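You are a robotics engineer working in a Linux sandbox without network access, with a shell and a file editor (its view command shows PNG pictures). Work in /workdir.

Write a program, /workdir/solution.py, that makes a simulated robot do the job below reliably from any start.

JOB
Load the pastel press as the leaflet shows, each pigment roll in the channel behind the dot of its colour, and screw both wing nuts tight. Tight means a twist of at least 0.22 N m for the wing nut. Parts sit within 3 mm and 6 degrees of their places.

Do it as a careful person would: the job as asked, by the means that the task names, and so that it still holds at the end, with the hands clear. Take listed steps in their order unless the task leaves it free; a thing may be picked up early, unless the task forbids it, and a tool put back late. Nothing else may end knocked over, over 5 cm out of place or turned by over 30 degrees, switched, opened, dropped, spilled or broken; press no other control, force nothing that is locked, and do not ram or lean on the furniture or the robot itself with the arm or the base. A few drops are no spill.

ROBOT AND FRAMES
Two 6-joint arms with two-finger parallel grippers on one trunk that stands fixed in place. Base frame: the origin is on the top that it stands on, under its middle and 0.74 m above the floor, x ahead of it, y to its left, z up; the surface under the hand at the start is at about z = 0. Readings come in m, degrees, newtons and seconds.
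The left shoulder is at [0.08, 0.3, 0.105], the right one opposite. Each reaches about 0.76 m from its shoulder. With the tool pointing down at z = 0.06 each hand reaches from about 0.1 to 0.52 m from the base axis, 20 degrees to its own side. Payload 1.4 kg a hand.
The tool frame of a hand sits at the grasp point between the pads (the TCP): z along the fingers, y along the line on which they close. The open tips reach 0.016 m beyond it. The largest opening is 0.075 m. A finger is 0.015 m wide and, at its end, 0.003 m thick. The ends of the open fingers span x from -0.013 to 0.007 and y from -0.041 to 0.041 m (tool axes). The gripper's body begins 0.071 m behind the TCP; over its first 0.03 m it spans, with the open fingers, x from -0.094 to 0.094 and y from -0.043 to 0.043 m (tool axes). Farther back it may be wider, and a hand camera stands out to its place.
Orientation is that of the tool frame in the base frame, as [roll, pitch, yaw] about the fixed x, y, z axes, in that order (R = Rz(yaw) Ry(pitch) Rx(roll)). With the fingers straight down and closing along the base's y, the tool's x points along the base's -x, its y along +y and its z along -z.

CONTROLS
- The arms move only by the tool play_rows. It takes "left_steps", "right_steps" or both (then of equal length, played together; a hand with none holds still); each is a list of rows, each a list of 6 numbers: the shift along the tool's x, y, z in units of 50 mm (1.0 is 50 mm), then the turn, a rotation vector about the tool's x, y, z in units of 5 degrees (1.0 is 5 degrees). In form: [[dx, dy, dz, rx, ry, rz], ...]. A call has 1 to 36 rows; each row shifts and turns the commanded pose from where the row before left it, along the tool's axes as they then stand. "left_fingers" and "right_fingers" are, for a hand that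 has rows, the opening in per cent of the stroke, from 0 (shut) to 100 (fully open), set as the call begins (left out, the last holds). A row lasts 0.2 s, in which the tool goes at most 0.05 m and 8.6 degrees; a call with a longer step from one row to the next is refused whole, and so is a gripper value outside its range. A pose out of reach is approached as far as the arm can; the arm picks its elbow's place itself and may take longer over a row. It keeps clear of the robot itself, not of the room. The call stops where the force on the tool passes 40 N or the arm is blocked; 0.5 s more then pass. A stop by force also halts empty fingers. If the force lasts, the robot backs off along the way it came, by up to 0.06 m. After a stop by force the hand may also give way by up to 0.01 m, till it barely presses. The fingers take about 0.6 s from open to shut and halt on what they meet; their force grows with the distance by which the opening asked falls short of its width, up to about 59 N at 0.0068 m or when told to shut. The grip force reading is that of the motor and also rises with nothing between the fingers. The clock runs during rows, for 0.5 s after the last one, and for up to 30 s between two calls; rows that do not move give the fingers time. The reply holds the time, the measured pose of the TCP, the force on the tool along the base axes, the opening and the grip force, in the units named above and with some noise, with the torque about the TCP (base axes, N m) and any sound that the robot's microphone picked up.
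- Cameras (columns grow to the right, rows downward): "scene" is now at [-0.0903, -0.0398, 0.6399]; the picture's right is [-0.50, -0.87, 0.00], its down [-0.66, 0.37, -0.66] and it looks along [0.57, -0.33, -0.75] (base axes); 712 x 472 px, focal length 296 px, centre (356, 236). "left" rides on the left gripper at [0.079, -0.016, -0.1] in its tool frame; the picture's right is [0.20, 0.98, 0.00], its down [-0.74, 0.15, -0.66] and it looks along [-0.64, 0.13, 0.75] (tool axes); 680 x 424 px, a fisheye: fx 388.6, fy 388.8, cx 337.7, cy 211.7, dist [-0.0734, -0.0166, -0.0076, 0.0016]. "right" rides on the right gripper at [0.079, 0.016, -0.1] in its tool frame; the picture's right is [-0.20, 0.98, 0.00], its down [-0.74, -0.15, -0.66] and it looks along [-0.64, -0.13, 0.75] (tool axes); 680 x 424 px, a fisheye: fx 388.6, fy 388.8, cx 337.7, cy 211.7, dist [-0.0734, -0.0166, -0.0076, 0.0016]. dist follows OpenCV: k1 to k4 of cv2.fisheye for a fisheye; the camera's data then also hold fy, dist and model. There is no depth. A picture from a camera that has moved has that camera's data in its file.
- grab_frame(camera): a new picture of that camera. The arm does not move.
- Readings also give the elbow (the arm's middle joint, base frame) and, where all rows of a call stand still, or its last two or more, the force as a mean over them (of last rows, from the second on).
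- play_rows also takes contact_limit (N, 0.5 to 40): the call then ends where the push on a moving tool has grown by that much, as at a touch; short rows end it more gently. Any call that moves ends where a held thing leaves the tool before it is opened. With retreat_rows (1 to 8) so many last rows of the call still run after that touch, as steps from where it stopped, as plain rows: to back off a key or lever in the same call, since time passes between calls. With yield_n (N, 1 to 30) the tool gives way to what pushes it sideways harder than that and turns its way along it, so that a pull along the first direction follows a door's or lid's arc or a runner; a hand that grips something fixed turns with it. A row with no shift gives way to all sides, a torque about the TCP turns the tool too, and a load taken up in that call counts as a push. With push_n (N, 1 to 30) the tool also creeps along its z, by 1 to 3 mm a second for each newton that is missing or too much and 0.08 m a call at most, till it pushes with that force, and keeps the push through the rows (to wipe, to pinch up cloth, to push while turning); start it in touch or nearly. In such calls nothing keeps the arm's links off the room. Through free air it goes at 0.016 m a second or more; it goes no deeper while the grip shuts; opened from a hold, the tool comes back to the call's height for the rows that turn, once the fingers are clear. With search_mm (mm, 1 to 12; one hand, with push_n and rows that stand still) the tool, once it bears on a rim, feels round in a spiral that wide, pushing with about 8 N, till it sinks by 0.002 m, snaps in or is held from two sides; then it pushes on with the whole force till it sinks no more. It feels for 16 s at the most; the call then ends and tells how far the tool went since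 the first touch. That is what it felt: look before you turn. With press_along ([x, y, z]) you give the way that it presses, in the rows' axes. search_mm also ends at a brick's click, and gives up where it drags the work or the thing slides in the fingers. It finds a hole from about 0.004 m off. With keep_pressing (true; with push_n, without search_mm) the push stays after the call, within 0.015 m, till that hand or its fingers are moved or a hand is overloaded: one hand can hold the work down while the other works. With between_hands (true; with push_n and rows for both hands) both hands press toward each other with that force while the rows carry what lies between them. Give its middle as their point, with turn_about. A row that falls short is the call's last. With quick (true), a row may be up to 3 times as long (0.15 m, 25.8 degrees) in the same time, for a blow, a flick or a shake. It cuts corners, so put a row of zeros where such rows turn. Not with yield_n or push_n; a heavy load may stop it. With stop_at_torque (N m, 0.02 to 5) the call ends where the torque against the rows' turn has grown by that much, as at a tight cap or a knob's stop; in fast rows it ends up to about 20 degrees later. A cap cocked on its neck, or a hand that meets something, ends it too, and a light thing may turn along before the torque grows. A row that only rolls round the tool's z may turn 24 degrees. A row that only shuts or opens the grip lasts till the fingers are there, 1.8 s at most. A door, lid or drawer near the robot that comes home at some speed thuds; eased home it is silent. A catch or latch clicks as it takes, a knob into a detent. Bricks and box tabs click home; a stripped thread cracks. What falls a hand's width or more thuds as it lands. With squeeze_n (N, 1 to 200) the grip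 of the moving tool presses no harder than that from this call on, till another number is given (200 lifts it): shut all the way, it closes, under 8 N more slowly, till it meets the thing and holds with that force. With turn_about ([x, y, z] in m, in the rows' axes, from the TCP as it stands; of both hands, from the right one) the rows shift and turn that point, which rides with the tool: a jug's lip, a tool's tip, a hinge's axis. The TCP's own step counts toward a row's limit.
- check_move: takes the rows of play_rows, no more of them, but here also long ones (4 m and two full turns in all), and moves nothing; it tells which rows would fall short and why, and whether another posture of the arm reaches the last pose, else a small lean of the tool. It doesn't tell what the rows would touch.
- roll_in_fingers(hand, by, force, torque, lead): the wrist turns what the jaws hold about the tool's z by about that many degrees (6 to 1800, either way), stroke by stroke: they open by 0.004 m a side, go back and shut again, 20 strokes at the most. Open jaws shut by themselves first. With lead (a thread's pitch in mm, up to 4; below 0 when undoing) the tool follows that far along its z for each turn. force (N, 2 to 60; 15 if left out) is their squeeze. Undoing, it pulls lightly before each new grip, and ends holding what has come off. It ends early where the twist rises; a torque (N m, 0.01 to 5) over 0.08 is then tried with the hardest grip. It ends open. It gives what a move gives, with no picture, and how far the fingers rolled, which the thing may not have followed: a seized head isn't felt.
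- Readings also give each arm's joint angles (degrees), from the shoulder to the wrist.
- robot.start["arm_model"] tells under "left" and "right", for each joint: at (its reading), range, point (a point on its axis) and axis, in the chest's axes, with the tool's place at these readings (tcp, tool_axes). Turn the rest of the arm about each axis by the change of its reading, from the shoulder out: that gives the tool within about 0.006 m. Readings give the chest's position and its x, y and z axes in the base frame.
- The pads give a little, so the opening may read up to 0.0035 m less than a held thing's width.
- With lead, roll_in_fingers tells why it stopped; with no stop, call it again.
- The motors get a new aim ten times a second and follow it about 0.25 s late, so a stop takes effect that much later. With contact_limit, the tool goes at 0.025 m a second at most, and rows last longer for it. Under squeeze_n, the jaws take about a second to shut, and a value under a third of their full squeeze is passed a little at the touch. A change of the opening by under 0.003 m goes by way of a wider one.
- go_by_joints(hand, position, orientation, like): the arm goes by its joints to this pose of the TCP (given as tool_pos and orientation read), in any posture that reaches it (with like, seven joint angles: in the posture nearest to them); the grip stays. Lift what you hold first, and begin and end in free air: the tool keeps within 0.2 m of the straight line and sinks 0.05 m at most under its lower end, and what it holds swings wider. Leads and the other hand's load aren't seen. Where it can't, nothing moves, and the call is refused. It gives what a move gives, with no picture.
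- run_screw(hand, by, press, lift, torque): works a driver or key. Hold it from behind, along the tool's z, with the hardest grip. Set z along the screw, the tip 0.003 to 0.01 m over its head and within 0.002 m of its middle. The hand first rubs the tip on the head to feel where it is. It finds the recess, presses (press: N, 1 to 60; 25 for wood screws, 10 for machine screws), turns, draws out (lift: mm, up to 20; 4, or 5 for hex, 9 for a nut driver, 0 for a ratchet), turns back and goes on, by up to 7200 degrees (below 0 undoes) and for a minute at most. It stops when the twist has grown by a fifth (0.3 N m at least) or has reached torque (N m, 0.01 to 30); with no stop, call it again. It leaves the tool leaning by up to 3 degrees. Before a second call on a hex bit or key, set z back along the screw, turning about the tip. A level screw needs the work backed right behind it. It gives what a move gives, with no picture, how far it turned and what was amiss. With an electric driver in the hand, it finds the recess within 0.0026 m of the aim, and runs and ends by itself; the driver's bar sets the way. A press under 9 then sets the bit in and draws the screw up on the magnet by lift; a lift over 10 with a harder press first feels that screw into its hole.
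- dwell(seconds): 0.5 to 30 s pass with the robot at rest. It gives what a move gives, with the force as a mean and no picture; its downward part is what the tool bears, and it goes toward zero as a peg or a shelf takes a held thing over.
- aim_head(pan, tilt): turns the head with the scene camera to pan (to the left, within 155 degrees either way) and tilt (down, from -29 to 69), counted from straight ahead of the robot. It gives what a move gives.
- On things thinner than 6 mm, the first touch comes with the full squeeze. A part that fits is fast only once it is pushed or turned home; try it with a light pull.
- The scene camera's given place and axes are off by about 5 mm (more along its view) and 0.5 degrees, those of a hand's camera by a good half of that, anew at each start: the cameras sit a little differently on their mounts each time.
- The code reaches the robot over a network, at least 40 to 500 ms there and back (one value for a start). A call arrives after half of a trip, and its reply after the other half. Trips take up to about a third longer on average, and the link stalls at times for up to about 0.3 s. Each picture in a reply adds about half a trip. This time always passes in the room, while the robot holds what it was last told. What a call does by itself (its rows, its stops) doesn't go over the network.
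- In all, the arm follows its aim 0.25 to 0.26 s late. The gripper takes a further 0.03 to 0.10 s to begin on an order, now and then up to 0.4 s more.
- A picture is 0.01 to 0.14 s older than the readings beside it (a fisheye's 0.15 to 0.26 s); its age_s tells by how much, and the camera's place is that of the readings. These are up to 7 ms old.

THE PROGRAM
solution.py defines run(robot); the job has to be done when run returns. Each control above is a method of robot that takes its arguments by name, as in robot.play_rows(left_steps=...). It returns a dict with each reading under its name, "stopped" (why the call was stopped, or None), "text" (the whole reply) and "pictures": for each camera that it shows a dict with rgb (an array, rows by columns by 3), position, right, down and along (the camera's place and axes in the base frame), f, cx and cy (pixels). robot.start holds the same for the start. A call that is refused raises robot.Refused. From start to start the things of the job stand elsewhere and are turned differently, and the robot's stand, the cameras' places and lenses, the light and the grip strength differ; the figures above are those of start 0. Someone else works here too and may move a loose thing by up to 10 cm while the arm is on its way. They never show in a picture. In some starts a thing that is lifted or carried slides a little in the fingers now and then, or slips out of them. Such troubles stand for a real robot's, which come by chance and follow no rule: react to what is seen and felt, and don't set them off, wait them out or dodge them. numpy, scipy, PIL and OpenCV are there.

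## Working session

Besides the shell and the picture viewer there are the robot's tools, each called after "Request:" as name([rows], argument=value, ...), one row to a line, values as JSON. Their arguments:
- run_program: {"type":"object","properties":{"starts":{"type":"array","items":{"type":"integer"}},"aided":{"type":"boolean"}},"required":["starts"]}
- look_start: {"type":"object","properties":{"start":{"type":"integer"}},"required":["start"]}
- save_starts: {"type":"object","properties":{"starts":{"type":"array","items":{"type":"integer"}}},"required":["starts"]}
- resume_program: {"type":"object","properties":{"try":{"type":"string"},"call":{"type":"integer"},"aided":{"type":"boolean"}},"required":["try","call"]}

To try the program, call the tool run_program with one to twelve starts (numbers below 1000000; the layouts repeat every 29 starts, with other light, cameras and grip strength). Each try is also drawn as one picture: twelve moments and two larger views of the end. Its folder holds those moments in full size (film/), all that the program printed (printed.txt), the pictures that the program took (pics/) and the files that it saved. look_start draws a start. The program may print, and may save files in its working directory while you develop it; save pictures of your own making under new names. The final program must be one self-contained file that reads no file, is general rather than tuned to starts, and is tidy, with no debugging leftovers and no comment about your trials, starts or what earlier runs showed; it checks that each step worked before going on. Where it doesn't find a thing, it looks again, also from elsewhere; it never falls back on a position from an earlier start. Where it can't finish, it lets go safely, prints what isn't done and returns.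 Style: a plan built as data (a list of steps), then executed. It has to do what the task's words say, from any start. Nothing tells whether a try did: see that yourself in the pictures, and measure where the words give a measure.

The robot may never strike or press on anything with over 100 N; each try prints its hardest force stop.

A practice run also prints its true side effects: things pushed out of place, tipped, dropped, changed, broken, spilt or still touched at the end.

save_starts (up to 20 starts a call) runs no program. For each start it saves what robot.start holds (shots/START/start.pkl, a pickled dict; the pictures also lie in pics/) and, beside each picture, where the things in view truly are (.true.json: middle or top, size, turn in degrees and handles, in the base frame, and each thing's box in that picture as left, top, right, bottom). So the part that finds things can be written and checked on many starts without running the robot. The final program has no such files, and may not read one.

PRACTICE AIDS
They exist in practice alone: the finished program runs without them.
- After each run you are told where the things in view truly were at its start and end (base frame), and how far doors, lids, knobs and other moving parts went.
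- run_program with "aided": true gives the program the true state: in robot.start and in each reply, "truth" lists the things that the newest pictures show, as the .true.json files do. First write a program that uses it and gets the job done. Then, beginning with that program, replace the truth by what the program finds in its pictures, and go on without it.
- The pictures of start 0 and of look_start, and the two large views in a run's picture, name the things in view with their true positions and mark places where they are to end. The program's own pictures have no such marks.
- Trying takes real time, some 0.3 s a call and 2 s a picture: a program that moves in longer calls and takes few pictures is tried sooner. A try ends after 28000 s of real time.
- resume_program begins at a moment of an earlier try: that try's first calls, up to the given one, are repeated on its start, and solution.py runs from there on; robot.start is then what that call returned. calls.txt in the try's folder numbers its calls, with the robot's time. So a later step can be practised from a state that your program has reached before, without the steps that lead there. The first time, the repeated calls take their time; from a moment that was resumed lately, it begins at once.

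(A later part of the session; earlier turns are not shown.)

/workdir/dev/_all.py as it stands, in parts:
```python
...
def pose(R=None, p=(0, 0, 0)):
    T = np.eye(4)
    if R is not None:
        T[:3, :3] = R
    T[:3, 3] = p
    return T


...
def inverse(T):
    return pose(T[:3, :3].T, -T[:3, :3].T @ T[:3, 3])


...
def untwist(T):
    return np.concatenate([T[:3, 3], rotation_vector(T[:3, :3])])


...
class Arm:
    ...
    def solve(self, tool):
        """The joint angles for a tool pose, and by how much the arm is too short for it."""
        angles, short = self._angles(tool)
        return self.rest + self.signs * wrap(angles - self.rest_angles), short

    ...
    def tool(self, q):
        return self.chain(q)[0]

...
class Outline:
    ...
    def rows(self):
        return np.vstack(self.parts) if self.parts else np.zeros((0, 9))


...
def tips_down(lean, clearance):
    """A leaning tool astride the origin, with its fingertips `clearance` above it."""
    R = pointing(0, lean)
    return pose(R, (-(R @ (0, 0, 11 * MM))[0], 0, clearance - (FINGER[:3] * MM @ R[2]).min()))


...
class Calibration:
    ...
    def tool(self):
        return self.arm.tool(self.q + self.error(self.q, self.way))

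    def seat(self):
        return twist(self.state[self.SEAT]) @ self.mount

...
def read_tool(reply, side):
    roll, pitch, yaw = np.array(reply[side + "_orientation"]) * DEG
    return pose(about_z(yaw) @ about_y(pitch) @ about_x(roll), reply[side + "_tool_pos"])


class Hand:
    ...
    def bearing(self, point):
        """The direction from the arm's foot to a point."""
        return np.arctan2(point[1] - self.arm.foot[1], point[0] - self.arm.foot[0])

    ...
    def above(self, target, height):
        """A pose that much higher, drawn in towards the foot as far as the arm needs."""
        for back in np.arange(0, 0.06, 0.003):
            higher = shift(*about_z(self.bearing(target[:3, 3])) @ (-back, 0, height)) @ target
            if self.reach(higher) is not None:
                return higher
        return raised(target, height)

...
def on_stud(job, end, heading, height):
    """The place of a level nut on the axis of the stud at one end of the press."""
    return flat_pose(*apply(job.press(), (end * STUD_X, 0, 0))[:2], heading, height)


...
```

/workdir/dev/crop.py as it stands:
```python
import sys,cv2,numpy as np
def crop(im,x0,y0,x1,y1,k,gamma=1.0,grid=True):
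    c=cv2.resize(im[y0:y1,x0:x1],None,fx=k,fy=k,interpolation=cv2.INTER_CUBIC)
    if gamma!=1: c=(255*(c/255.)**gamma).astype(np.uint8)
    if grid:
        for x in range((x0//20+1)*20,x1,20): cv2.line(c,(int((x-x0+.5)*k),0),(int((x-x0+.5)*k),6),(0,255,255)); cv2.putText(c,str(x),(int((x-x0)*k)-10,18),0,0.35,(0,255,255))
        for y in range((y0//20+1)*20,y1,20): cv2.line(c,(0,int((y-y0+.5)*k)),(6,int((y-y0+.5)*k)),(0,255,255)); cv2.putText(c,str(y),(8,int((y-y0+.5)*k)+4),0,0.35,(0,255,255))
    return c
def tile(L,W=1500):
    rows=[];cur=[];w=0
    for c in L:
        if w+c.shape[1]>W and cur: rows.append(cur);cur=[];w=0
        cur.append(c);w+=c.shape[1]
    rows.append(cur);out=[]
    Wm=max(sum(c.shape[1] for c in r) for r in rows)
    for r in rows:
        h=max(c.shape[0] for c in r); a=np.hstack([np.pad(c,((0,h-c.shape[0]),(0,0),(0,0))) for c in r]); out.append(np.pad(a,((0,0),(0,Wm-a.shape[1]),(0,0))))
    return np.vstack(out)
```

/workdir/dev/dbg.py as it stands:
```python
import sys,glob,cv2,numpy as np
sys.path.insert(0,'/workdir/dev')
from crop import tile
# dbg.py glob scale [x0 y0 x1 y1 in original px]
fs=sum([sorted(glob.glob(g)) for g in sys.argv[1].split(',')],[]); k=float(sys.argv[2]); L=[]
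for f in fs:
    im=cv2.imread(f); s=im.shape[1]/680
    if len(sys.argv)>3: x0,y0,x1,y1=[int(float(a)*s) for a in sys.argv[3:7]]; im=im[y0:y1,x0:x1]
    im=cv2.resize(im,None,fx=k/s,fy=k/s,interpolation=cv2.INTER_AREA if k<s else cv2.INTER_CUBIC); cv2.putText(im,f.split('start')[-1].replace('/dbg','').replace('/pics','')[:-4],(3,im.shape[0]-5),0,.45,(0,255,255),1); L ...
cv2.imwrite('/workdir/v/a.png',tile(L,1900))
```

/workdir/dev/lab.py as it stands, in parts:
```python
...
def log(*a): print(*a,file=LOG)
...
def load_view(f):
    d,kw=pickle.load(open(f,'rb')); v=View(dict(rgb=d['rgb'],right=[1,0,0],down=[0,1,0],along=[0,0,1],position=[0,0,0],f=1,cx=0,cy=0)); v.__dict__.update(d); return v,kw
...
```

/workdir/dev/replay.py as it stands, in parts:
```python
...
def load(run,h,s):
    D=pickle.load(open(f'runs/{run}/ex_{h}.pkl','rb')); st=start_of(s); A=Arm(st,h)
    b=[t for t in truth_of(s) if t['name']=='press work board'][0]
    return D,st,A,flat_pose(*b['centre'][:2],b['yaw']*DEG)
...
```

```bash
cd /workdir; awk '/STEP 10/{f=1} f' runs/046_start238/log.txt | grep -v "  fix" | cut -c1-175 | awk '/STEP 11/{n=1} {a[NR]=$0} END{for(i=1;i<=NR;i++) if(i<=36||i>NR-62) print a[i]}'
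```

```text
STEP 10 set the upper mould on the studs cpu 32
184 track upper mould share 0.74 n 179 by=[ 2.4 -1.4 -0.1 -0.1  0.9  0.3] true=[-2.2  0.   1.5]
186 track upper mould share 0.82 n 145 by=[-1.8 -0.1  2.4  2.5  1.  -0.3] true=[-0.4 -0.1 -0.9]
188 track upper mould share 0.81 n 202 by=[-0.1 -0.2 -0.3 -0.4 -0.1  0.1] true=[-0.3 -0.1 -0.7]
190 at upper mould miss=[ 0.3 -0.3 -0.6 -0.1  0.1  0.1]
193 held upper mould share 0.82 n 225 by=[-0.4  0.1  0.1  0.  -0.1  0. ] true=[-1.3 -0.3 -2. ]
195 held upper mould share 0.85 n 229 by=[ 0.1  0.  -0.1  0.  -0.  -0. ] true=[ 0.4 -0.  -0.2]
197 held upper mould share 0.86 n 227 by=[-0. -0.  0. -0.  0. -0.] true=[ 0.6 -0.   0.5]
200 held upper mould share 0.85 n 225 by=[ 0. -0.  0.  0.  0. -0.] true=[ 0.1 -0.3  0.3]
200 over studs off=[[-0.3  0.3  3.5] [-0.3 -0.1  3.9]]
201 threading off=[[ -0.3   0.  -14.3] [ -0.3   0.  -14.5]] F=[ 1.3 -0.2 -2.4]
202 down off=[[-0.3  0.8  0.2] [-0.3  0.9  0.4]] F=[ 1.8  0.3 -0.7]
204 track upper mould share 0.83 n 129 by=[ 0.1 -0.4 -0.3 -0.2  0.2  0.1] true=[ 0.8 -1.3  0.3]
204 seated off=[[-0.1  0.3 -0.5] [-0.1  0.5  0. ]]
CHECKPOINT s11 204
STEP 11 screw the far wing nut tight cpu 35
206 track first wing nut share 0.95 n 80 by=[ 0.1  0.5  1.4 -0.5 -0.3  0.3] true=[-0.8 -1.9  0.8]
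206 nut plan merit=10.444 lean=30. span=170.
208 track first wing nut share 0.90 n 58 by=[-0.4 -2.   2.7 -0.1  0.4 -0.4] true=[ 0.5 -0.3 -1.9]
210 track first wing nut share 0.89 n 60 by=[ 0.6 -0.1  0.2  0.1 -0.1  0.2] true=[ 0.1  0.1 -2.1]
213 at first wing nut miss=[-0.  -0.6  0.3  0.1  0.  -0. ]
216 held first wing nut share 0.94 n 38 by=[ 0.  -0.   0.3  0.  -0.1 -0. ] true=[-0.  -0.1 -2.6]
218 held first wing nut share 0.85 n 38 by=[ 0.2  0.  -0.2 -0.1  0.1  0.3] true=[ 0.9 -0.7 -0. ]
220 held first wing nut share 0.78 n 40 by=[ 0.1 -0.   0.   0.1 -0.1 -0.2] true=[ 1.  -1.3  1. ]
222 nut down now=[ 0.7  0.4 -5.9  0.1 -0.2  0. ] F=[ 2.  -0.1  2.2]
224 ranges ranges=[[ 30. 180.] [ 25. 180.] [ 35. 170.] [ 20. 180.]]
227 on stud share 0.92 n 62 now=[-0.4 -0.4 -1.   0.   0.1 -0.3] z=68.472 yaw=84.416
229    swept left=0. twist=-0.028 T=-0.01 opening=16.7
229 stroke lean=30. wings=4.682 turned=180. twist=-0.028
233 on stud share 0.92 n 51 now=[-0.7 -0.4 -0.2  0.   0.1  0.5] z=67.676 yaw=84.887
235    swept left=0. twist=-0.067 T=0.01 opening=16.5
235 stroke lean=30. wings=5.153 turned=180. twist=-0.067
239 on stud share 0.94 n 50 now=[-0.7 -0.4 -0.   0.1  0.   0.2] z=67.013 yaw=85.1
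241    swept left=0. twist=-0.075 T=-0.02 opening=16.6
241 stroke lean=30. wings=5.366 turned=180. twist=-0.075
245 on stud share 0.92 n 62 now=[-0.9 -0.4 -0.1  0.   0.   0.3] z=66.309 yaw=85.369
247    swept left=0. twist=-0.186 T=-0.02 opening=16.6
247 stroke lean=30. wings=5.635 turned=180. twist=-0.186
251 on stud share 0.94 n 61 now=[-0.6 -0.5  0.2  0.1  0.1 -0.8] z=65.928 yaw=84.565
253    swept left=0. twist=-0.137 T=0.02 opening=16.5
253 stroke lean=30. wings=4.831 turned=180. twist=-0.137
257 on stud share 0.90 n 57 now=[ 1.   0.4 -0.   0.2  0.2  0.1] z=65.284 yaw=84.627
262    swept left=0. twist=5.001 T=0.05 opening=0.
262 stroke lean=30. wings=21. turned=180. twist=5.001
264 on stud share 0.93 n 58 now=[  1.1   0.1   0.4   0.2   0.2 -16. ] z=65.031 yaw=84.689
264 TROUBLE why=screw the far wing nut tight: the first wing nut binds before it is down @ fit_nut>tighten
265 ranges ranges=[[ 30. 180.] [ 25. 180.] [ 35. 170.] [ 20. 180.]]
267 on stud share 0.94 n 46 now=[-0.8 -0.4  0.2 -0.  -0.1 -0.4] z=65.242 yaw=84.339
   STOP 269 stopped in row 6 (right hand): the held thing left the tool; the commanded pose is now the measured one
269    swept left=0. twist=0.35 T=-0.02 opening=0.1
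269 stroke lean=30. wings=21. turned=180. twist=0.35
272 on stud share 0.90 n 78 now=[-0.6 -0.2  0.8  0.1 -0.  21.2] z=65.398 yaw=121.998
274    swept left=0. twist=-0.118 T=0.02 opening=15.6
274 stroke lean=30. wings=21. turned=180. twist=-0.118
278 on stud share 0.91 n 69 now=[-0.9 -0.2 -0.2  0.1  0.1 -0.1] z=64.561 yaw=100.689
280    swept left=0. twist=-0.054 T=-0.02 opening=15.6
280 stroke lean=30. wings=20.94 turned=180. twist=-0.054
284 on stud share 0.94 n 68 now=[-0.7 -0.1  0.1  0.1  0.1  0.1] z=63.998 yaw=100.796
286    swept left=0. twist=-0.053 T=0.06 opening=15.5
286 stroke lean=30. wings=21. turned=180. twist=-0.053
290 on stud share 0.92 n 69 now=[-1.1 -0.1 -0.1  0.1  0.1  0.6] z=63.234 yaw=101.306
292    swept left=0. twist=-0.091 T=0.04 opening=15.9
292 stroke lean=30. wings=21. turned=180. twist=-0.091
296 on stud share 0.92 n 65 now=[ 0.4  0.6 -0.3  0.1  0.1  0.3] z=62.321 yaw=101.035
299    swept left=0. twist=-4.709 T=0.04 opening=0.1
299 stroke lean=30. wings=21. turned=180. twist=-4.709
303 on stud share 0.00 n 13 now=[ 0.  0.  0.  0.  0. 90.] z=61.696 yaw=10.728
303 TROUBLE why=screw the far wing nut tight: the first wing nut does not show on its stud @ fit_nut>tighten>stroke>see_on_stud
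306 track first wing nut share 0.00 n 0 by=[0. 0. 0. 0. 0. 0.] true=[-0.1 -0.9  1.8]
309 survey
311 survey
314 survey
   STOP 315 stopped in row 6 (right hand): the force on the tool passed its limit at 46 N (the readings are from after the stop); the commanded pose is now the measured one
315 TROUBLE why=screw the far wing nut tight: stopped in row 6 (right hand): the force on the tool passed its limit at 46 N (the readings are from @ fit_nut>locate>survey>look
318 survey
321 survey
321 found first wing nut share 0.68 n 51 true=[ 6.9  2.7 -7.1]
323 track first wing nut share 0.57 n 53 by=[ 3.2 -3.4  5.7 12.1 10.  -4.2] true=[-0.3  0.1 -1.3]
325 survey
328 survey
328 found first wing nut share 0.81 n 39 true=[ 5.7  5.2 -7.6]
330 track first wing nut share 0.51 n 50 by=[ 0.4 -0.9  4.7 13.1  0.8 -0. ] true=[ 1.6  1.7 -5.3]
332 survey
334 survey
334 found first wing nut share 0.74 n 49 true=[10.7  1.4 -9.9]
336 track first wing nut share 0.58 n 43 by=[  4.8   0.8   3.9   6.3  -4.1 -10.2] true=[ 6.  -0.5 -8.4]
338 survey
341 survey
341 found first wing nut share 0.76 n 61 true=[ 0.7 -0.2 -0.8]
343 track first wing nut share 0.84 n 24 by=[-0.2  0.6  2.5 13.   1.  -3.9] true=[-1.8 -0.9  0.9]
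343 stand up merit=-0.028 tilt=22.486 lean=-15. last=55. swing=-45. spot_xy=[ 0.276 -0.062]
345 track first wing nut share 0.31 n 21 by=[ 2.9  1.6  2.3  6.3  4.4 -0.9] true=[-2.  -5.2  1.9]
345 TROUBLE why=screw the far wing nut tight: the first wing nut is not where it was seen @ fit_nut>stand_up>pick>close_in
348 track first wing nut share 0.84 n 23 by=[ 2.4 -1.3  1.9  4.4 -3.6 -4.5] true=[-2.9 -2.4  3.5]
348 stand up merit=-1.479 tilt=25.386 lean=-15. last=55. swing=-45. spot_xy=[ 0.276 -0.062]
350 track first wing nut share 0.41 n 15 by=[ 2.2  1.   1.2  4.6  3.4 -1.6] true=[-2.9 -5.3  4.8]
350 TROUBLE why=screw the far wing nut tight: the first wing nut is not where it was seen @ fit_nut>stand_up>pick>close_in
```

```bash
cd /workdir; sed -n '256,264p;296,303p' runs/046_start238/calls.txt | cut -c1-250; awk '$1>=257 && $1<=264' runs/046_start238/log.txt | grep -E "^[0-9]" | cut -c1-200;  grep -n "text" runs/046_start238/log.txt | head; python dev/dbg.py 'runs/046_start238/dbg/02[56]*stud.jpg,runs/046_start238/dbg/0296*,runs/046_start238/dbg/0303*' 0.33; grep -h "swept" runs/046_start*/log.txt | awk '{split($4,a,"="); if (a[2]>1.2 || a[2]<-0.4) print}' | head -20
```

```text
256 653.6 s play_rows
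257 653.8 s grab_frame
258 655.7 s play_rows
259 657.3 s play_rows
260 658.2 s play_rows
261 661.2 s play_rows
262 663.8 s play_rows
263 664.7 s play_rows
264 664.9 s grab_frame
296 774.9 s grab_frame
297 781.4 s play_rows
298 787.4 s play_rows
299 793.9 s play_rows
300 795.4 s play_rows
301 796.4 s play_rows
302 798.7 s play_rows
303 798.9 s grab_frame
257   fix share 0.85 n 175 by=[ 1.1  2.4 -0.4  0.4 -0.2  0. ]
257 on stud share 0.90 n 57 now=[ 1.   0.4 -0.   0.2  0.2  0.1] z=65.284 yaw=84.627
262    swept left=0. twist=5.001 T=0.05 opening=0.
262 stroke lean=30. wings=21. turned=180. twist=5.001
264   fix share 0.81 n 190 by=[ 2.   1.9 -0.5  0.4 -0.3  0.1]
264 on stud share 0.93 n 58 now=[  1.1   0.1   0.4   0.2   0.2 -16. ] z=65.031 yaw=84.689
264 TROUBLE why=screw the far wing nut tight: the first wing nut binds before it is down @ fit_nut>tighten
405    swept left=0. twist=2.845 T=2.99 opening=22.8
262    swept left=0. twist=5.001 T=0.05 opening=0.
299    swept left=0. twist=-4.709 T=0.04 opening=0.1
866    swept left=0. twist=1.357 T=1.5 opening=26.2
864    swept left=0. twist=1.636 T=1.9 opening=20.7
520    swept left=0. twist=2.421 T=2.79 opening=19.7
492    swept left=0. twist=2.513 T=3.04 opening=21.7
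516    swept left=0. twist=1.432 T=1.66 opening=24.5
597    swept left=0. twist=1.875 T=2.2 opening=19.3
431    swept left=0. twist=2.828 T=3.16 opening=25.1
426    swept left=0. twist=1.643 T=1.83 opening=27.8
```

View /workdir/v/a.png

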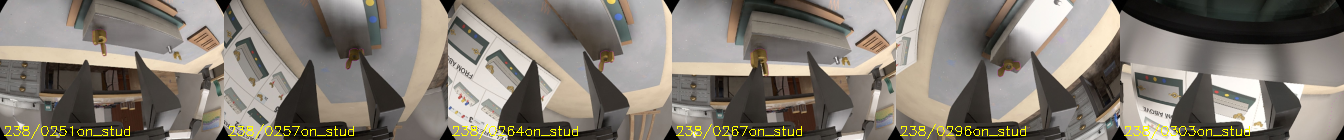

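```bash
cd /workdir; sed -n '239,275p' runs/046_start238/calls.txt | awk '{printf "%s:%.1f%s ", $1, $2-p, substr($4,1,1); p=$2}'; echo; sed -n '284,303p' runs/046_start238/calls.txt | awk '{printf "%s:%.1f%s ", $1, $2-p, substr($4,1,1); p=$2}'; echo; python - <<'E'
import sys; sys.path.insert(0,'dev')
from lab import *
robot,job=pickle.load(open('ck/238_s11.pkl','rb'))[1:]; job=job[0]; hand=job.hand
for f in sorted(glob.glob('runs/046_start238/views/0[23]*.pkl')):
    n=int(f[-8:-4])
    if 225<n<305:
        v,kw=load_view(f); T=v.pose@inverse(hand.calibration.seat()); q=hand.arm.solve(T)[0]
        print(n,T[:3,3].round(3),(q/DEG).round(0))
print(hand.arm.low/DEG,hand.arm.high/DEG)
nut=job.nuts[0]
for h in range(90,-91,-15):
    T=on_stud(job,-1,hand.bearing(on_stud(job,-1,0,0)[:3,3])+h*DEG,.065)@tips_down(30*DEG,.003); print(h,(hand.arm.solve(T)[0]/DEG).round(0),(hand.arm.solve(hand.above(T,OVER_WINGS))[0]/DEG).round(0))
E
```

```text
239:589.0g 240:3.1p 241:6.9p 242:3.1p 243:8.0p 244:1.1p 245:0.3g 246:3.0p 247:7.8p 248:2.5p 249:8.0p 250:1.2p 251:0.1g 252:3.2p 253:8.9p 254:3.1p 255:3.2p 256:1.1p 257:0.2g 258:1.9p 259:1.6p 260:0.9p 261:3.0p 262:2.6p 263:0.9p 264:0.2g 265:2.6p 266:7.6p 267:0.2g 268:2.7p 269:1.9p 270:3.3p 271:2.0p 272:0.3g 273:2.7p 274:9.5p 275:3.1p 
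284:732.4g 285:3.0p 286:7.0p 287:3.3p 288:7.9p 289:1.1p 290:0.3g 291:2.8p 292:7.8p 293:3.1p 294:4.9p 295:1.1p 296:0.2g 297:6.5p 298:6.0p 299:6.5p 300:1.5p 301:1.0p 302:2.3p 303:0.2g 
227 [ 0.46 -0.38  0.12] [-17.  35.  62.  88.  60. -98.]
233 [ 0.48 -0.38  0.12] [-17.  36.  59.  87.  60. -98.]
239 [ 0.47 -0.38  0.12] [-17.  35.  59.  87.  60. -98.]
245 [ 0.47 -0.38  0.12] [-17.  35.  61.  87.  60. -98.]
251 [ 0.47 -0.38  0.12] [-17.  35.  61.  87.  60. -98.]
257 [ 0.44 -0.35  0.14] [ -7.  33.  59.  87. 101.  42.]
264 [ 0.41 -0.35  0.13] [ -5.  27.  69.  88. 109.  62.]
267 [ 0.46 -0.37  0.09] [-17.  34.  68.  84.  61. -97.]
272 [ 0.47 -0.38  0.11] [-17.  37.  59.  87.  60. -99.]
278 [ 0.48 -0.38  0.11] [-17.  37.  59.  87.  60. -98.]
284 [ 0.48 -0.38  0.12] [-17.  36.  59.  87.  60. -98.]
290 [ 0.47 -0.38  0.11] [-17.  36.  60.  87.  60. -98.]
296 [ 0.43 -0.37  0.14] [-11.  33.  59.  87.  87.  -9.]
303 [ 0.37 -0.43  0.03] [-16.  30.  89.  77. 119. 101.]
[-148.  -88.    2.  -88.    2. -118.] [173. 118. 175.  88. 178. 118.]
90 [-17.  38.  62.  83.  60. -98.] [-17.  37.  59.  88.  60. -98.]
75 [-17.  32.  73.  70.  60. -80.] [-17.  32.  66.  77.  60. -80.]
60 [-17.  26.  82.  59.  63. -63.] [-17.  26.  76.  65.  63. -63.]
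45 [-16.  22.  89.  49.  67. -46.] [-16.  21.  83.  55.  67. -46.]
30 [-14.  19.  94.  42.  74. -30.] [-14.  18.  88.  48.  74. -30.]
15 [-12.  17.  97.  38.  82. -15.] [-12.  16.  91.  44.  82. -15.]
0 [-10.  16.  98.  36.  90.  -0.] [-10.  15.  93.  42.  90.  -0.]
-15 [-8. 17. 97. 38. 98. 15.] [-8. 16. 91. 44. 98. 15.]
-30 [ -7.  19.  94.  42. 106.  30.] [ -7.  18.  88.  48. 106.  30.]
-45 [ -5.  22.  89.  49. 113.  46.] [ -5.  21.  83.  55. 113.  46.]
-60 [ -4.  26.  82.  59. 117.  63.] [ -4.  26.  76.  65. 117.  63.]
-75 [ -4.  32.  73.  70. 120.  80.] [ -4.  32.  66.  77. 120.  80.]
-90 [ -4.  38.  62.  83. 120.  98.] [ -3.  37.  59.  88. 120.  98.]
```

```bash
cd /workdir; cat > solution.py <<'E'
import sys; sys.path.insert(0,'/workdir/dev')
from lab import *
@guarded
def run(robot):
    side='left'; arm=Arm(robot.start,side); aim=read_tool(robot.start,side); q0=arm.solve(aim)[0]
    def play(Q):
        nonlocal aim; rows=[]
        for q in Q:
            T=arm.tool(q); s=untwist(inverse(aim)@T); aim=T; rows.append([float(x) for x in np.r_[s[:3]/.05,s[3:]/(5*DEG)]])
        r=robot.play_rows(left_steps=rows); log({k:v for k,v in r.items() if not k.startswith(('right','chest','head','pictures','text','left_'))}, np.round(Q[-1]/DEG,1), np.round(arm.solve(read_tool(r,side))[0]/DEG,1))
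    q1=q0+np.array([0,-15,0,0,0,0])*DEG
    play(np.linspace(q0,q1,8)[1:]); q=q1.copy()
    for top in (87,88,89,91,95):
        a=q.copy(); a[3]=top*DEG; b=a.copy(); b[5]=(60 if q[5]<.5 else -60)*DEG; c=b.copy(); c[3]=80*DEG
        play([*np.linspace(q,a,4)[1:],*np.linspace(a,b,20)[1:],*np.linspace(b,c,4)[1:]]); q=c
E
```

```text
(no output)
```

Request:
run_program(starts=[238], aided=true)

```text
start 238: the program ran to its end; ended at 19 s after 6 calls; force stops 0; side effects: none; picture: runs/047_start238/film.png
truly, at the start (base frame, m): lower mould middle [0.767, -0.455, 0.019], turned -83.0 degrees; steel-backed upper mould middle [0.552, -0.519, 0.02], turned 159.0 degrees; blue pigment roll middle [0.242, -0.168, 0.026], turned 135.0 degrees; yellow pigment roll middle [0.203, -0.129, 0.026], turned 135.0 degrees; red pigment roll middle [0.281, -0.207, 0.026], turned 135.0 degrees; wing nut middle [0.351, -0.115, 0.023], turned 135.0 degrees; wing nut middle [0.29, -0.035, 0.023], turned -29.0 degrees; press bed middle [0.455, -0.323, 0.042], turned 135.0 degrees; press work board middle [0.45, -0.327, 0.011], turned 135.0 degrees; leaflet middle [0.242, -0.561, 0.133], turned 138.0 degrees
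truly, at the end (base frame, m): lower mould middle [0.767, -0.455, 0.019], turned -83.0 degrees; steel-backed upper mould middle [0.552, -0.519, 0.02], turned 159.0 degrees; blue pigment roll middle [0.242, -0.168, 0.026], turned 135.0 degrees; yellow pigment roll middle [0.203, -0.129, 0.026], turned 135.0 degrees; red pigment roll middle [0.281, -0.207, 0.026], turned 135.0 degrees; wing nut middle [0.351, -0.115, 0.023], turned 135.0 degrees; wing nut middle [0.29, -0.035, 0.023], turned -29.0 degrees; press bed middle [0.455, -0.323, 0.042], turned 135.0 degrees; press work board middle [0.45, -0.327, 0.011], turned 135.0 degrees; leaflet middle [0.242, -0.561, 0.133], turned 138.0 degrees
```

```bash
cd /workdir; cut -c1-600 runs/047_start238/log.txt | sed "s/'truth': .*}\]}/ /"
```

```text
{'stopped': None, 'time_s': 2.0, "left joints allow a turn about the tool's z of": [120.0, -120.0], 'truth': [{'name': 'lower mould', 'centre': [0.767, -0.455, 0.019], 'size': [0.166, 0.058, 0.018], 'yaw': -83.0, 'tilt': 0, 'foot_top_z': [0.01, 0.028]}, {'name': 'steel-backed upper mould', 'centre': [0.552, -0.519, 0.02], 'size': [0.166, 0.058, 0.02], 'yaw': 159.0, 'tilt': 0, 'foot_top_z': [0.01, 0.03]}, {'name': 'blue pigment roll', 'centre': [0.242, -0.168, 0.026], 'size': [0.016, 0.045, 0.016], 'yaw': 135.0, 'tilt': 0, 'foot_top_z': [0.018, 0.034]}, {'name': 'yellow pigment roll', 'centre':
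{'stopped': None, 'time_s': 7.8, "left joints allow a turn about the tool's z of": [190.0, -50.0], 'truth': [{'name': 'lower mould', 'centre': [0.767, -0.455, 0.019], 'size': [0.166, 0.058, 0.018], 'yaw': -83.0, 'tilt': 0, 'foot_top_z': [0.01, 0.028]}, {'name': 'steel-backed upper mould', 'centre': [0.552, -0.519, 0.02], 'size': [0.166, 0.058, 0.02], 'yaw': 159.0, 'tilt': 0, 'foot_top_z': [0.01, 0.03]}, {'name': 'blue pigment roll', 'centre': [0.242, -0.168, 0.026], 'size': [0.016, 0.045, 0.016], 'yaw': 135.0, 'tilt': 0, 'foot_top_z': [0.018, 0.034]}, {'name': 'yellow pigment roll', 'centre': 
{'stopped': None, 'time_s': 13.4, "left joints allow a turn about the tool's z of": [50.0, -190.0], 'truth': [{'name': 'lower mould', 'centre': [0.767, -0.455, 0.019], 'size': [0.166, 0.058, 0.018], 'yaw': -83.0, 'tilt': 0, 'foot_top_z': [0.01, 0.028]}, {'name': 'steel-backed upper mould', 'centre': [0.552, -0.519, 0.02], 'size': [0.166, 0.058, 0.02], 'yaw': 159.0, 'tilt': 0, 'foot_top_z': [0.01, 0.03]}, {'name': 'blue pigment roll', 'centre': [0.242, -0.168, 0.026], 'size': [0.016, 0.045, 0.016], 'yaw': 135.0, 'tilt': 0, 'foot_top_z': [0.018, 0.034]}, {'name': 'yellow pigment roll', 'centre':
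{'stopped': None, 'time_s': 14.7, 'left hand out of reach, approached as far as the arm can': 'row 3 (row 3: joint 4 at its end (1 is at the shoulder); short by 0.004 m and 1.0 degrees)', "left joints allow a turn about the tool's z of": [50.0, -10.0], 'truth': [{'name': 'lower mould', 'centre': [0.767, -0.455, 0.019], 'size': [0.166, 0.058, 0.018], 'yaw': -83.0, 'tilt': 0, 'foot_top_z': [0.01, 0.028]}, {'name': 'steel-backed upper mould', 'centre': [0.552, -0.519, 0.02], 'size': [0.166, 0.058, 0.02], 'yaw': 159.0, 'tilt': 0, 'foot_top_z': [0.01, 0.03]}, {'name': 'blue pigment roll', 'centre':
{'stopped': None, 'time_s': 18.0, 'left hand out of reach, approached as far as the arm can': 'row 13 (row 13: joint 6 at its end (1 is at the shoulder); short by 0.004 m and 6.0 degrees)', "left joints allow a turn about the tool's z of": [0.0, -70.0], 'truth': [{'name': 'lower mould', 'centre': [0.767, -0.455, 0.019], 'size': [0.166, 0.058, 0.018], 'yaw': -83.0, 'tilt': 0, 'foot_top_z': [0.01, 0.028]}, {'name': 'steel-backed upper mould', 'centre': [0.552, -0.519, 0.02], 'size': [0.166, 0.058, 0.02], 'yaw': 159.0, 'tilt': 0, 'foot_top_z': [0.01, 0.03]}, {'name': 'blue pigment roll', 'centre'
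{'stopped': None, 'time_s': 19.4, 'left hand out of reach, approached as far as the arm can': 'row 3 (row 3: joint 4, 6 at its end (1 is at the shoulder); short by 0.018 m and 4.0 degrees)', "left joints allow a turn about the tool's z of": [0.0, -10.0], 'truth': [{'name': 'lower mould', 'centre': [0.767, -0.455, 0.019], 'size': [0.166, 0.058, 0.018], 'yaw': -83.0, 'tilt': 0, 'foot_top_z': [0.01, 0.028]}, {'name': 'steel-backed upper mould', 'centre': [0.552, -0.519, 0.02], 'size': [0.166, 0.058, 0.02], 'yaw': 159.0, 'tilt': 0, 'foot_top_z': [0.01, 0.03]}, {'name': 'blue pigment roll', 'centre
```

```bash
cd /workdir; for f in runs/046_start*/log.txt; do awk -v F=${f:14:3} '/swept/{split($4,a,"="); if (a[2]>1.2 && a[2]<4) {print F, p2; print F, $0; g=2}} g>0&&/stroke/{print F,$0; g=0} /stroke/{p2=$0}' $f; done | cut -c1-150 | head -40; grep -h "STOP" runs/046_start*/log.txt | sed 's/[0-9.]\+/#/g' | sort | uniq -c
```

```text
237 399 stroke lean=30. wings=21. turned=49.622 twist=0.935
237 405    swept left=0. twist=2.845 T=2.99 opening=22.8
237 405 stroke lean=25. wings=21. turned=120. twist=2.845
241 861 stroke lean=30. wings=21. turned=160. twist=-0.109
241 866    swept left=0. twist=1.357 T=1.5 opening=26.2
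241 866 stroke lean=30. wings=21. turned=160. twist=1.357
243 859 stroke lean=30. wings=21. turned=150. twist=-0.031
243 864    swept left=0. twist=1.636 T=1.9 opening=20.7
243 864 stroke lean=30. wings=21. turned=150. twist=1.636
245 514 stroke lean=40. wings=21. turned=80. twist=1.025
245 520    swept left=0. twist=2.421 T=2.79 opening=19.7
245 520 stroke lean=30. wings=21. turned=150. twist=2.421
251 486 stroke lean=30. wings=21. turned=180. twist=-0.059
251 492    swept left=0. twist=2.513 T=3.04 opening=21.7
251 492 stroke lean=30. wings=21. turned=180. twist=2.513
251 510 stroke lean=40. wings=21. turned=70. twist=0.629
251 516    swept left=0. twist=1.432 T=1.66 opening=24.5
251 516 stroke lean=30. wings=21. turned=70. twist=1.432
256 592 stroke lean=30. wings=21. turned=150. twist=-0.067
256 597    swept left=0. twist=1.875 T=2.2 opening=19.3
256 597 stroke lean=30. wings=21. turned=150. twist=1.875
257 425 stroke lean=30. wings=0.957 turned=180. twist=-0.04
257 431    swept left=0. twist=2.828 T=3.16 opening=25.1
257 431 stroke lean=30. wings=21. turned=180. twist=2.828
260 420 stroke lean=30. wings=9.098 turned=180. twist=-0.026
260 426    swept left=0. twist=1.643 T=1.83 opening=27.8
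260 426 stroke lean=30. wings=21. turned=180. twist=1.643
      2    STOP # stopped in row # (left hand): the arm was blocked (hand on something outside); the commanded pose is now the measured one
      5    STOP # stopped in row # (left hand): the held thing left the tool; the commanded pose is now the measured one
     76    STOP # stopped in row # (left hand): the torque grew by the amount asked; the commanded pose is now the measured one
      2    STOP # stopped in row # (right hand): the arm was blocked (hand on something outside); the commanded pose is now the measured one
      1    STOP # stopped in row # (right hand): the force on the tool passed its limit at # N (the readings are from after the stop); the commanded pose is now the measured one
      2    STOP # stopped in row # (right hand): the held thing left the tool; the commanded pose is now the measured one
     11    STOP # stopped in row # (right hand): the torque grew by the amount asked; the commanded pose is now the measured one
```

```bash
cd /workdir; for s in 245 251 257; do echo == $s; grep -v "  fix" runs/046_start$s/log.txt | grep -B5 -A1 "TROUBLE" | cut -c1-230; done
```

```text
== 245
177 track upper mould share 0.74 n 242 by=[ 1.4 -0.4  0.2  0.3 -0.3  0.6] true=[-0.9 -0.2  0.8]
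179 track upper mould share 0.67 n 231 by=[ 0.3  0.7  0.4  0.4 -0.3  0.4] true=[-0.7 -0.9  0.4]
183 over hole miss=[-0.6  0.6 -0.4  0.3  0.9 -0.4]
186 hooked miss=[ 3.4  0.3  5.  -1.2 -2.1  0.5] F=[-1.1  1.3  9. ]
   STOP 187 stopped in row 18 (right hand): the arm was blocked (hand on something outside); the commanded pose is now the measured one
187 TROUBLE why=set the upper mould on the studs: stopped in row 18 (right hand): the arm was blocked (hand on something outside) @ fit_mould>within_grasp>pull_closer>run>_play>_take
190 track upper mould share 0.74 n 201 by=[ 7.6  3.2 -0.   0.2  0.4  3.3] true=[-0.7 -0.7  0. ]
--
194 track upper mould share 0.77 n 270 by=[-0.4  0.9 -0.  -0.   0.  -0.1] true=[-0.6  0.1  0.3]
196 track upper mould share 0.77 n 284 by=[-0.5  0.4 -0.1 -0.1 -0.   0.1] true=[ 0.1 -0.2  0.4]
199 over hole miss=[-0.1  0.4 -0.1  0.4  0.1 -0.3]
202 hooked miss=[ 0.6 -0.8  4.6 -0.8 -1.1  0.1] F=[-1.2  0.2  3.6]
   STOP 203 stopped in row 12 (right hand): the arm was blocked (hand on something outside); the commanded pose is now the measured one
203 TROUBLE why=set the upper mould on the studs: stopped in row 12 (right hand): the arm was blocked (hand on something outside) @ fit_mould>within_grasp>pull_closer>run>_play>_take
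206 track upper mould share 0.75 n 209 by=[ 3.8  0.5 -0.2  0.   0.3  2.3] true=[-0.8 -0.3  0.2]
== 251
144 track upper mould share 0.80 n 245 by=[ 0.1 -0.6 -0.4 -0.  -0.  -0.1] true=[-1.8  1.  -2.6]
146 track upper mould share 0.84 n 250 by=[-0.4  0.6  0.2  0.1  0.1 -0.2] true=[-1.3  0.5 -2.9]
150 over hole miss=[ 0.3  0.1  5.3 -0.5 -0.6 -0.7]
153 hooked miss=[ 2.1  0.2  4.8 -0.6 -1.1  0.1] F=[-2.4  1.2  6.8]
   STOP 154 stopped in row 12 (left hand): the arm was blocked (hand on something outside); the commanded pose is now the measured one
154 TROUBLE why=set the upper mould on the studs: stopped in row 12 (left hand): the arm was blocked (hand on something outside) @ fit_mould>within_grasp>pull_closer>run>_play>_take
157 track upper mould share 0.68 n 210 by=[ 3.5 -0.6 -1.  -0.9  0.5  3.4] true=[0.3 0.  1. ]
== 257
70 in channel off=[[-170.2  -55.6  -16.5] [-171.1  -15.6  -15.7]]
70 grasp red roll merit=11.083 lean=15.
72 track red roll share 0.81 n 71 by=[ 0.3  0.4 -0.1 -3.6 -0.  -3.5] true=[-0.6  0.2  0.2]
74 track red roll share 0.77 n 71 by=[-0.2 -0.4 -0.1  2.9 -0.   2.9] true=[-0.4  0.6  0.2]
76 at red roll miss=[ 0.3  0.2  1.   0.1 -0.2 -0.1]
77 TROUBLE why=lay the first roll: the fingers did not close on the red roll @ lay_roll>pick
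80 track red roll share 0.85 n 73 by=[ 1.  -0.2 -0.5  0.8 -0.   0.7] true=[-1.3  0.8  0.5]
--
147 track upper mould share 0.75 n 288 by=[-3.7  1.3  1.1  1.7  0.8 -0.2] true=[-1.   0.6 -2.4]
149 track upper mould share 0.75 n 263 by=[-1.   0.   0.2  0.2 -0.  -0. ] true=[-0.2  1.2 -2.6]
153 over hole miss=[-1.5  0.6 -6.7 -0.8 -0.2 -0.6]
156 hooked miss=[ 1.4 -1.2  3.8 -0.8 -1.3  0.2] F=[-1.7  0.7  7.2]
   STOP 157 stopped in row 18 (left hand): the arm was blocked (hand on something outside); the commanded pose is now the measured one
157 TROUBLE why=set the upper mould on the studs: stopped in row 18 (left hand): the arm was blocked (hand on something outside) @ fit_mould>within_grasp>pull_closer>run>_play>_take
160 track upper mould share 0.66 n 230 by=[ 0.6  3.9  2.2 -0.8  0.1  4.2] true=[ 0.4 -0.4 -2.2]
```

```bash
cd /workdir; awk '/STEP 10/{f=1} /STEP 11/{f=0} f' runs/046_start243/log.txt | grep -v "  fix" | grep -B3 -A2 "TROUBLE" | cut -c1-200; echo; awk '/STEP 10/{f=1} f' runs/046_start247/log.txt | grep -v "  fix" | cut -c1-200 | head -32; grep push runs/046_start247/log.txt | cut -c1-120
```

```text
236 track upper mould share 0.59 n 190 by=[18.2  0.6  0.6 -0.6 -0.   1.1] true=[ 10.2 -18.4  -0.6]
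236 pull plan seen=268. solved=1. kind=hole hook=[-68.   0.  20.] axes=[-15.  55.  50.] steps=9.
238 track upper mould share 0.84 n 158 by=[21.  -0.2 -0.8  0.5  0.1 -0.3] true=[ 0.1 -0.   0.2]
238 TROUBLE why=set the upper mould on the studs: the upper mould is not where it was seen @ fit_mould>within_grasp>pull_closer>close_in
241 track upper mould share 0.80 n 179 by=[-0.5  0.   0.6 -0.7 -0.1  0.2] true=[ 0.2 -0.5 -0.4]
241 pull plan seen=337. solved=1. kind=hole hook=[-68.   0.  20.] axes=[ 0. 60. 50.] steps=10.
--
292 track upper mould share 0.60 n 185 by=[22.9 14.1 -7.5  3.6  1.3  4.2] true=[ -2.3 -20.    7.5]
292 carry plan lean=52.5 at=[-72.375  -3.269  27.513] askew=22. to=[0.669 0.209]
294 track upper mould share 0.76 n 193 by=[26.3 -4.   2.1 -4.1 -1.1 -1.7] true=[-0.   0.9 -0.2]
294 TROUBLE why=set the upper mould on the studs: the upper mould is not where it was seen @ fit_mould>within_grasp>carry_closer>pick>close_in
297 track upper mould share 0.85 n 202 by=[-1.4  0.3  0.  -0.2  0.  -0.1] true=[ 0.5 -0.4 -0.2]
297 pull plan seen=77. solved=1. kind=wall hook=[ 20. -29.  20.] axes=[ 15.  60. -65.] steps=3.
--
315 track upper mould share 0.51 n 191 by=[16.1 11.2 -6.3  3.  -0.7  0.8] true=[  4.4 -23.3   6.3]
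315 carry plan lean=52.5 at=[-73.93   -1.665  24.513] askew=11. to=[0.669 0.209]
317 track upper mould share 0.91 n 166 by=[30.5 -3.4  1.4 -2.9  0.7  1.1] true=[-0.6  1.9  0.2]
317 TROUBLE why=set the upper mould on the studs: the upper mould is not where it was seen @ fit_mould>within_grasp>carry_closer>pick>close_in
320 track upper mould share 0.71 n 194 by=[ 4.8  8.6 -4.1  2.7 -1.4 -2.2] true=[-9.9  0.7  4.3]
320 pull plan seen=80. solved=1. kind=wall hook=[ 20. -29.  20.] axes=[ 15.  60. -50.] steps=3.
--
450 held upper mould share 0.78 n 212 by=[-1.7  0.2 -5.7 -0.1  5.3  0.5] true=[-0.4  0.2 -0.5]
450 over studs off=[[-0.3 -1.3  5.5] [-0.8  0.7 -6.4]]
455 held upper mould share 0.76 n 206 by=[-0.  -0.  -0.1 -0.   0.3 -0. ] true=[-0.4  0.3 -0.3]
455 TROUBLE why=set the upper mould on the studs: the upper mould has turned in the fingers @ fit_mould>set_on_studs>measure
461 track upper mould share 0.83 n 169 by=[ 0.8 -0.3 -5.4  0.6 -3.5 -0.1] true=[-0.5  0.7  0.3]
463 track upper mould share 0.92 n 109 by=[ 0.1 -0.   0.1 -0.2  0.1  0. ] true=[-0.6  0.6  0.2]

STEP 10 set the upper mould on the studs cpu 59
195 track upper mould share 0.81 n 165 by=[-0.3 -0.6  0.2 -0.4  0.4 -0.1] true=[-1.1  0.6  0. ]
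195 pull plan seen=4. solved=1. kind=hole hook=[-68.   0.  20.] axes=[ 0. 40.  0.] steps=4.
197 track upper mould share 0.83 n 238 by=[ 0.8 -0.8  0.2 -0.5  0.2 -0.2] true=[-2.2  0.4 -0.1]
197 pull plan seen=4. solved=1. kind=hole hook=[-68.   0.  20.] axes=[ 0. 40.  0.] steps=4.
199 track upper mould share 0.86 n 279 by=[ 0.6  0.4  0.2 -0.1 -0.1  0.2] true=[-2.4 -0.3 -0.3]
201 track upper mould share 0.87 n 321 by=[ 0.1 -0.6  0.3 -0.   0.   0. ] true=[-2.9  0.1 -0.6]
205 over hole miss=[ 0.1 -0.4  0.5 -0.1  0.3 -0.2]
208 hooked miss=[ 5.8 -2.9 10.2 -1.4 -2.6 -0.2] F=[ 3.3 -2.   8.8]
210 pulled way=[-21.213  21.213   0.   ] miss=[17.4 -4.4 10.9 -2.1 -3.8  0.6] F=[ 1.5 -2.7  7.3]
213 track upper mould share 0.29 n 200 by=[ -5.6   5.    6.1   1.   -4.5 -16. ] true=[  2.9 -20.9  -7.1]
213 found upper mould share 0.83 n 172 true=[-11.2  18.    9.6]
215 track upper mould share 0.79 n 188 by=[-5.6 12.2  7.4  3.2 -0.9  1.4] true=[-3.1  7.4  2.8]
215 carry plan lean=40. at=[-65.071   0.     22.988] askew=0. to=[ 0.573 -0.553]
215 TROUBLE why=set the upper mould on the studs: there is no clear way for the arm @ fit_mould>within_grasp>carry_closer>pick>close_in>go>route
218 track upper mould share 0.79 n 176 by=[-0.1  0.4  1.2  0.  -0.4  0.6] true=[-2.8  7.1  1.6]
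218 carry plan lean=40. at=[-65.071   0.     22.988] askew=0. to=[ 0.573 -0.553]
218 TROUBLE why=set the upper mould on the studs: there is no clear way for the arm @ fit_mould>within_grasp>carry_closer>pick>close_in>go>route
221 track upper mould share 0.76 n 171 by=[-0.2  6.4  3.1  1.1  0.  -0.1] true=[-1.1  1.2 -1.7]
221 carry plan lean=40. at=[-65.071   0.     22.988] askew=0. to=[ 0.573 -0.553]
221 TROUBLE why=set the upper mould on the studs: there is no clear way for the arm @ fit_mould>within_grasp>carry_closer>pick>close_in>go>route
224 track upper mould share 0.78 n 179 by=[-1.2  1.9 -0.5  0.9  0.3 -0.4] true=[ 0.4 -0.3 -1.2]
224 carry plan lean=40. at=[-65.071   0.     22.988] askew=0. to=[ 0.573 -0.553]
224 TROUBLE why=set the upper mould on the studs: there is no clear way for the arm @ fit_mould>within_grasp>carry_closer>pick>close_in>go>route
227 track upper mould share 0.78 n 183 by=[ 1.7 -2.2 -1.  -0.8 -0.2  0.4] true=[-1.7  1.3 -0.2]
227 carry plan lean=40. at=[-65.071   0.     22.988] askew=0. to=[ 0.573 -0.553]
227 TROUBLE why=set the upper mould on the studs: there is no clear way for the arm @ fit_mould>within_grasp>carry_closer>pick>close_in>go>route
26 push options=[  17. -998.   17. -998.   16. -999.   13. -999.   17. -998.   17. -998.   11. -999.    5. -999.]
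30 pushed share 0.66 n 36 gap=-0.024 moved=0.004 miss=[-3.6 -1.2 -0.7 -0.5  0.6  0. ]
33 pushed share 0.65 n 39 gap=-0.013 moved=0.01 miss=[-2.8 -1.3 -0.3 -0.6  0.8 -0.1]
36 pushed share 0.71 n 36 gap=-0.012 moved=0.015 miss=[-2.8 -2.  -1.4 -0.7  0.8 -0. ]
39 pushed share 0.70 n 35 gap=-0.008 moved=0.021 miss=[-2.8 -1.  -1.1 -0.9  0.7  0.1]
42 pushed share 0.76 n 33 gap=-0.005 moved=0.026 miss=[-4.1 -2.3 -1.5 -0.8  0.7  0.1]
45 pushed share 0.86 n 29 gap=0.002 moved=0.032 miss=[-3.  -2.  -1.  -0.7  0.6  0.1]
48 pushed share 0.95 n 26 gap=0.008 moved=0.036 miss=[-2.3 -2.  -0.9 -0.6  0.6  0.1]
51 pushed share 0.98 n 32 gap=0.016 moved=0.042 miss=[-2.1 -2.2 -0.4 -0.5  0.5  0.2]
```

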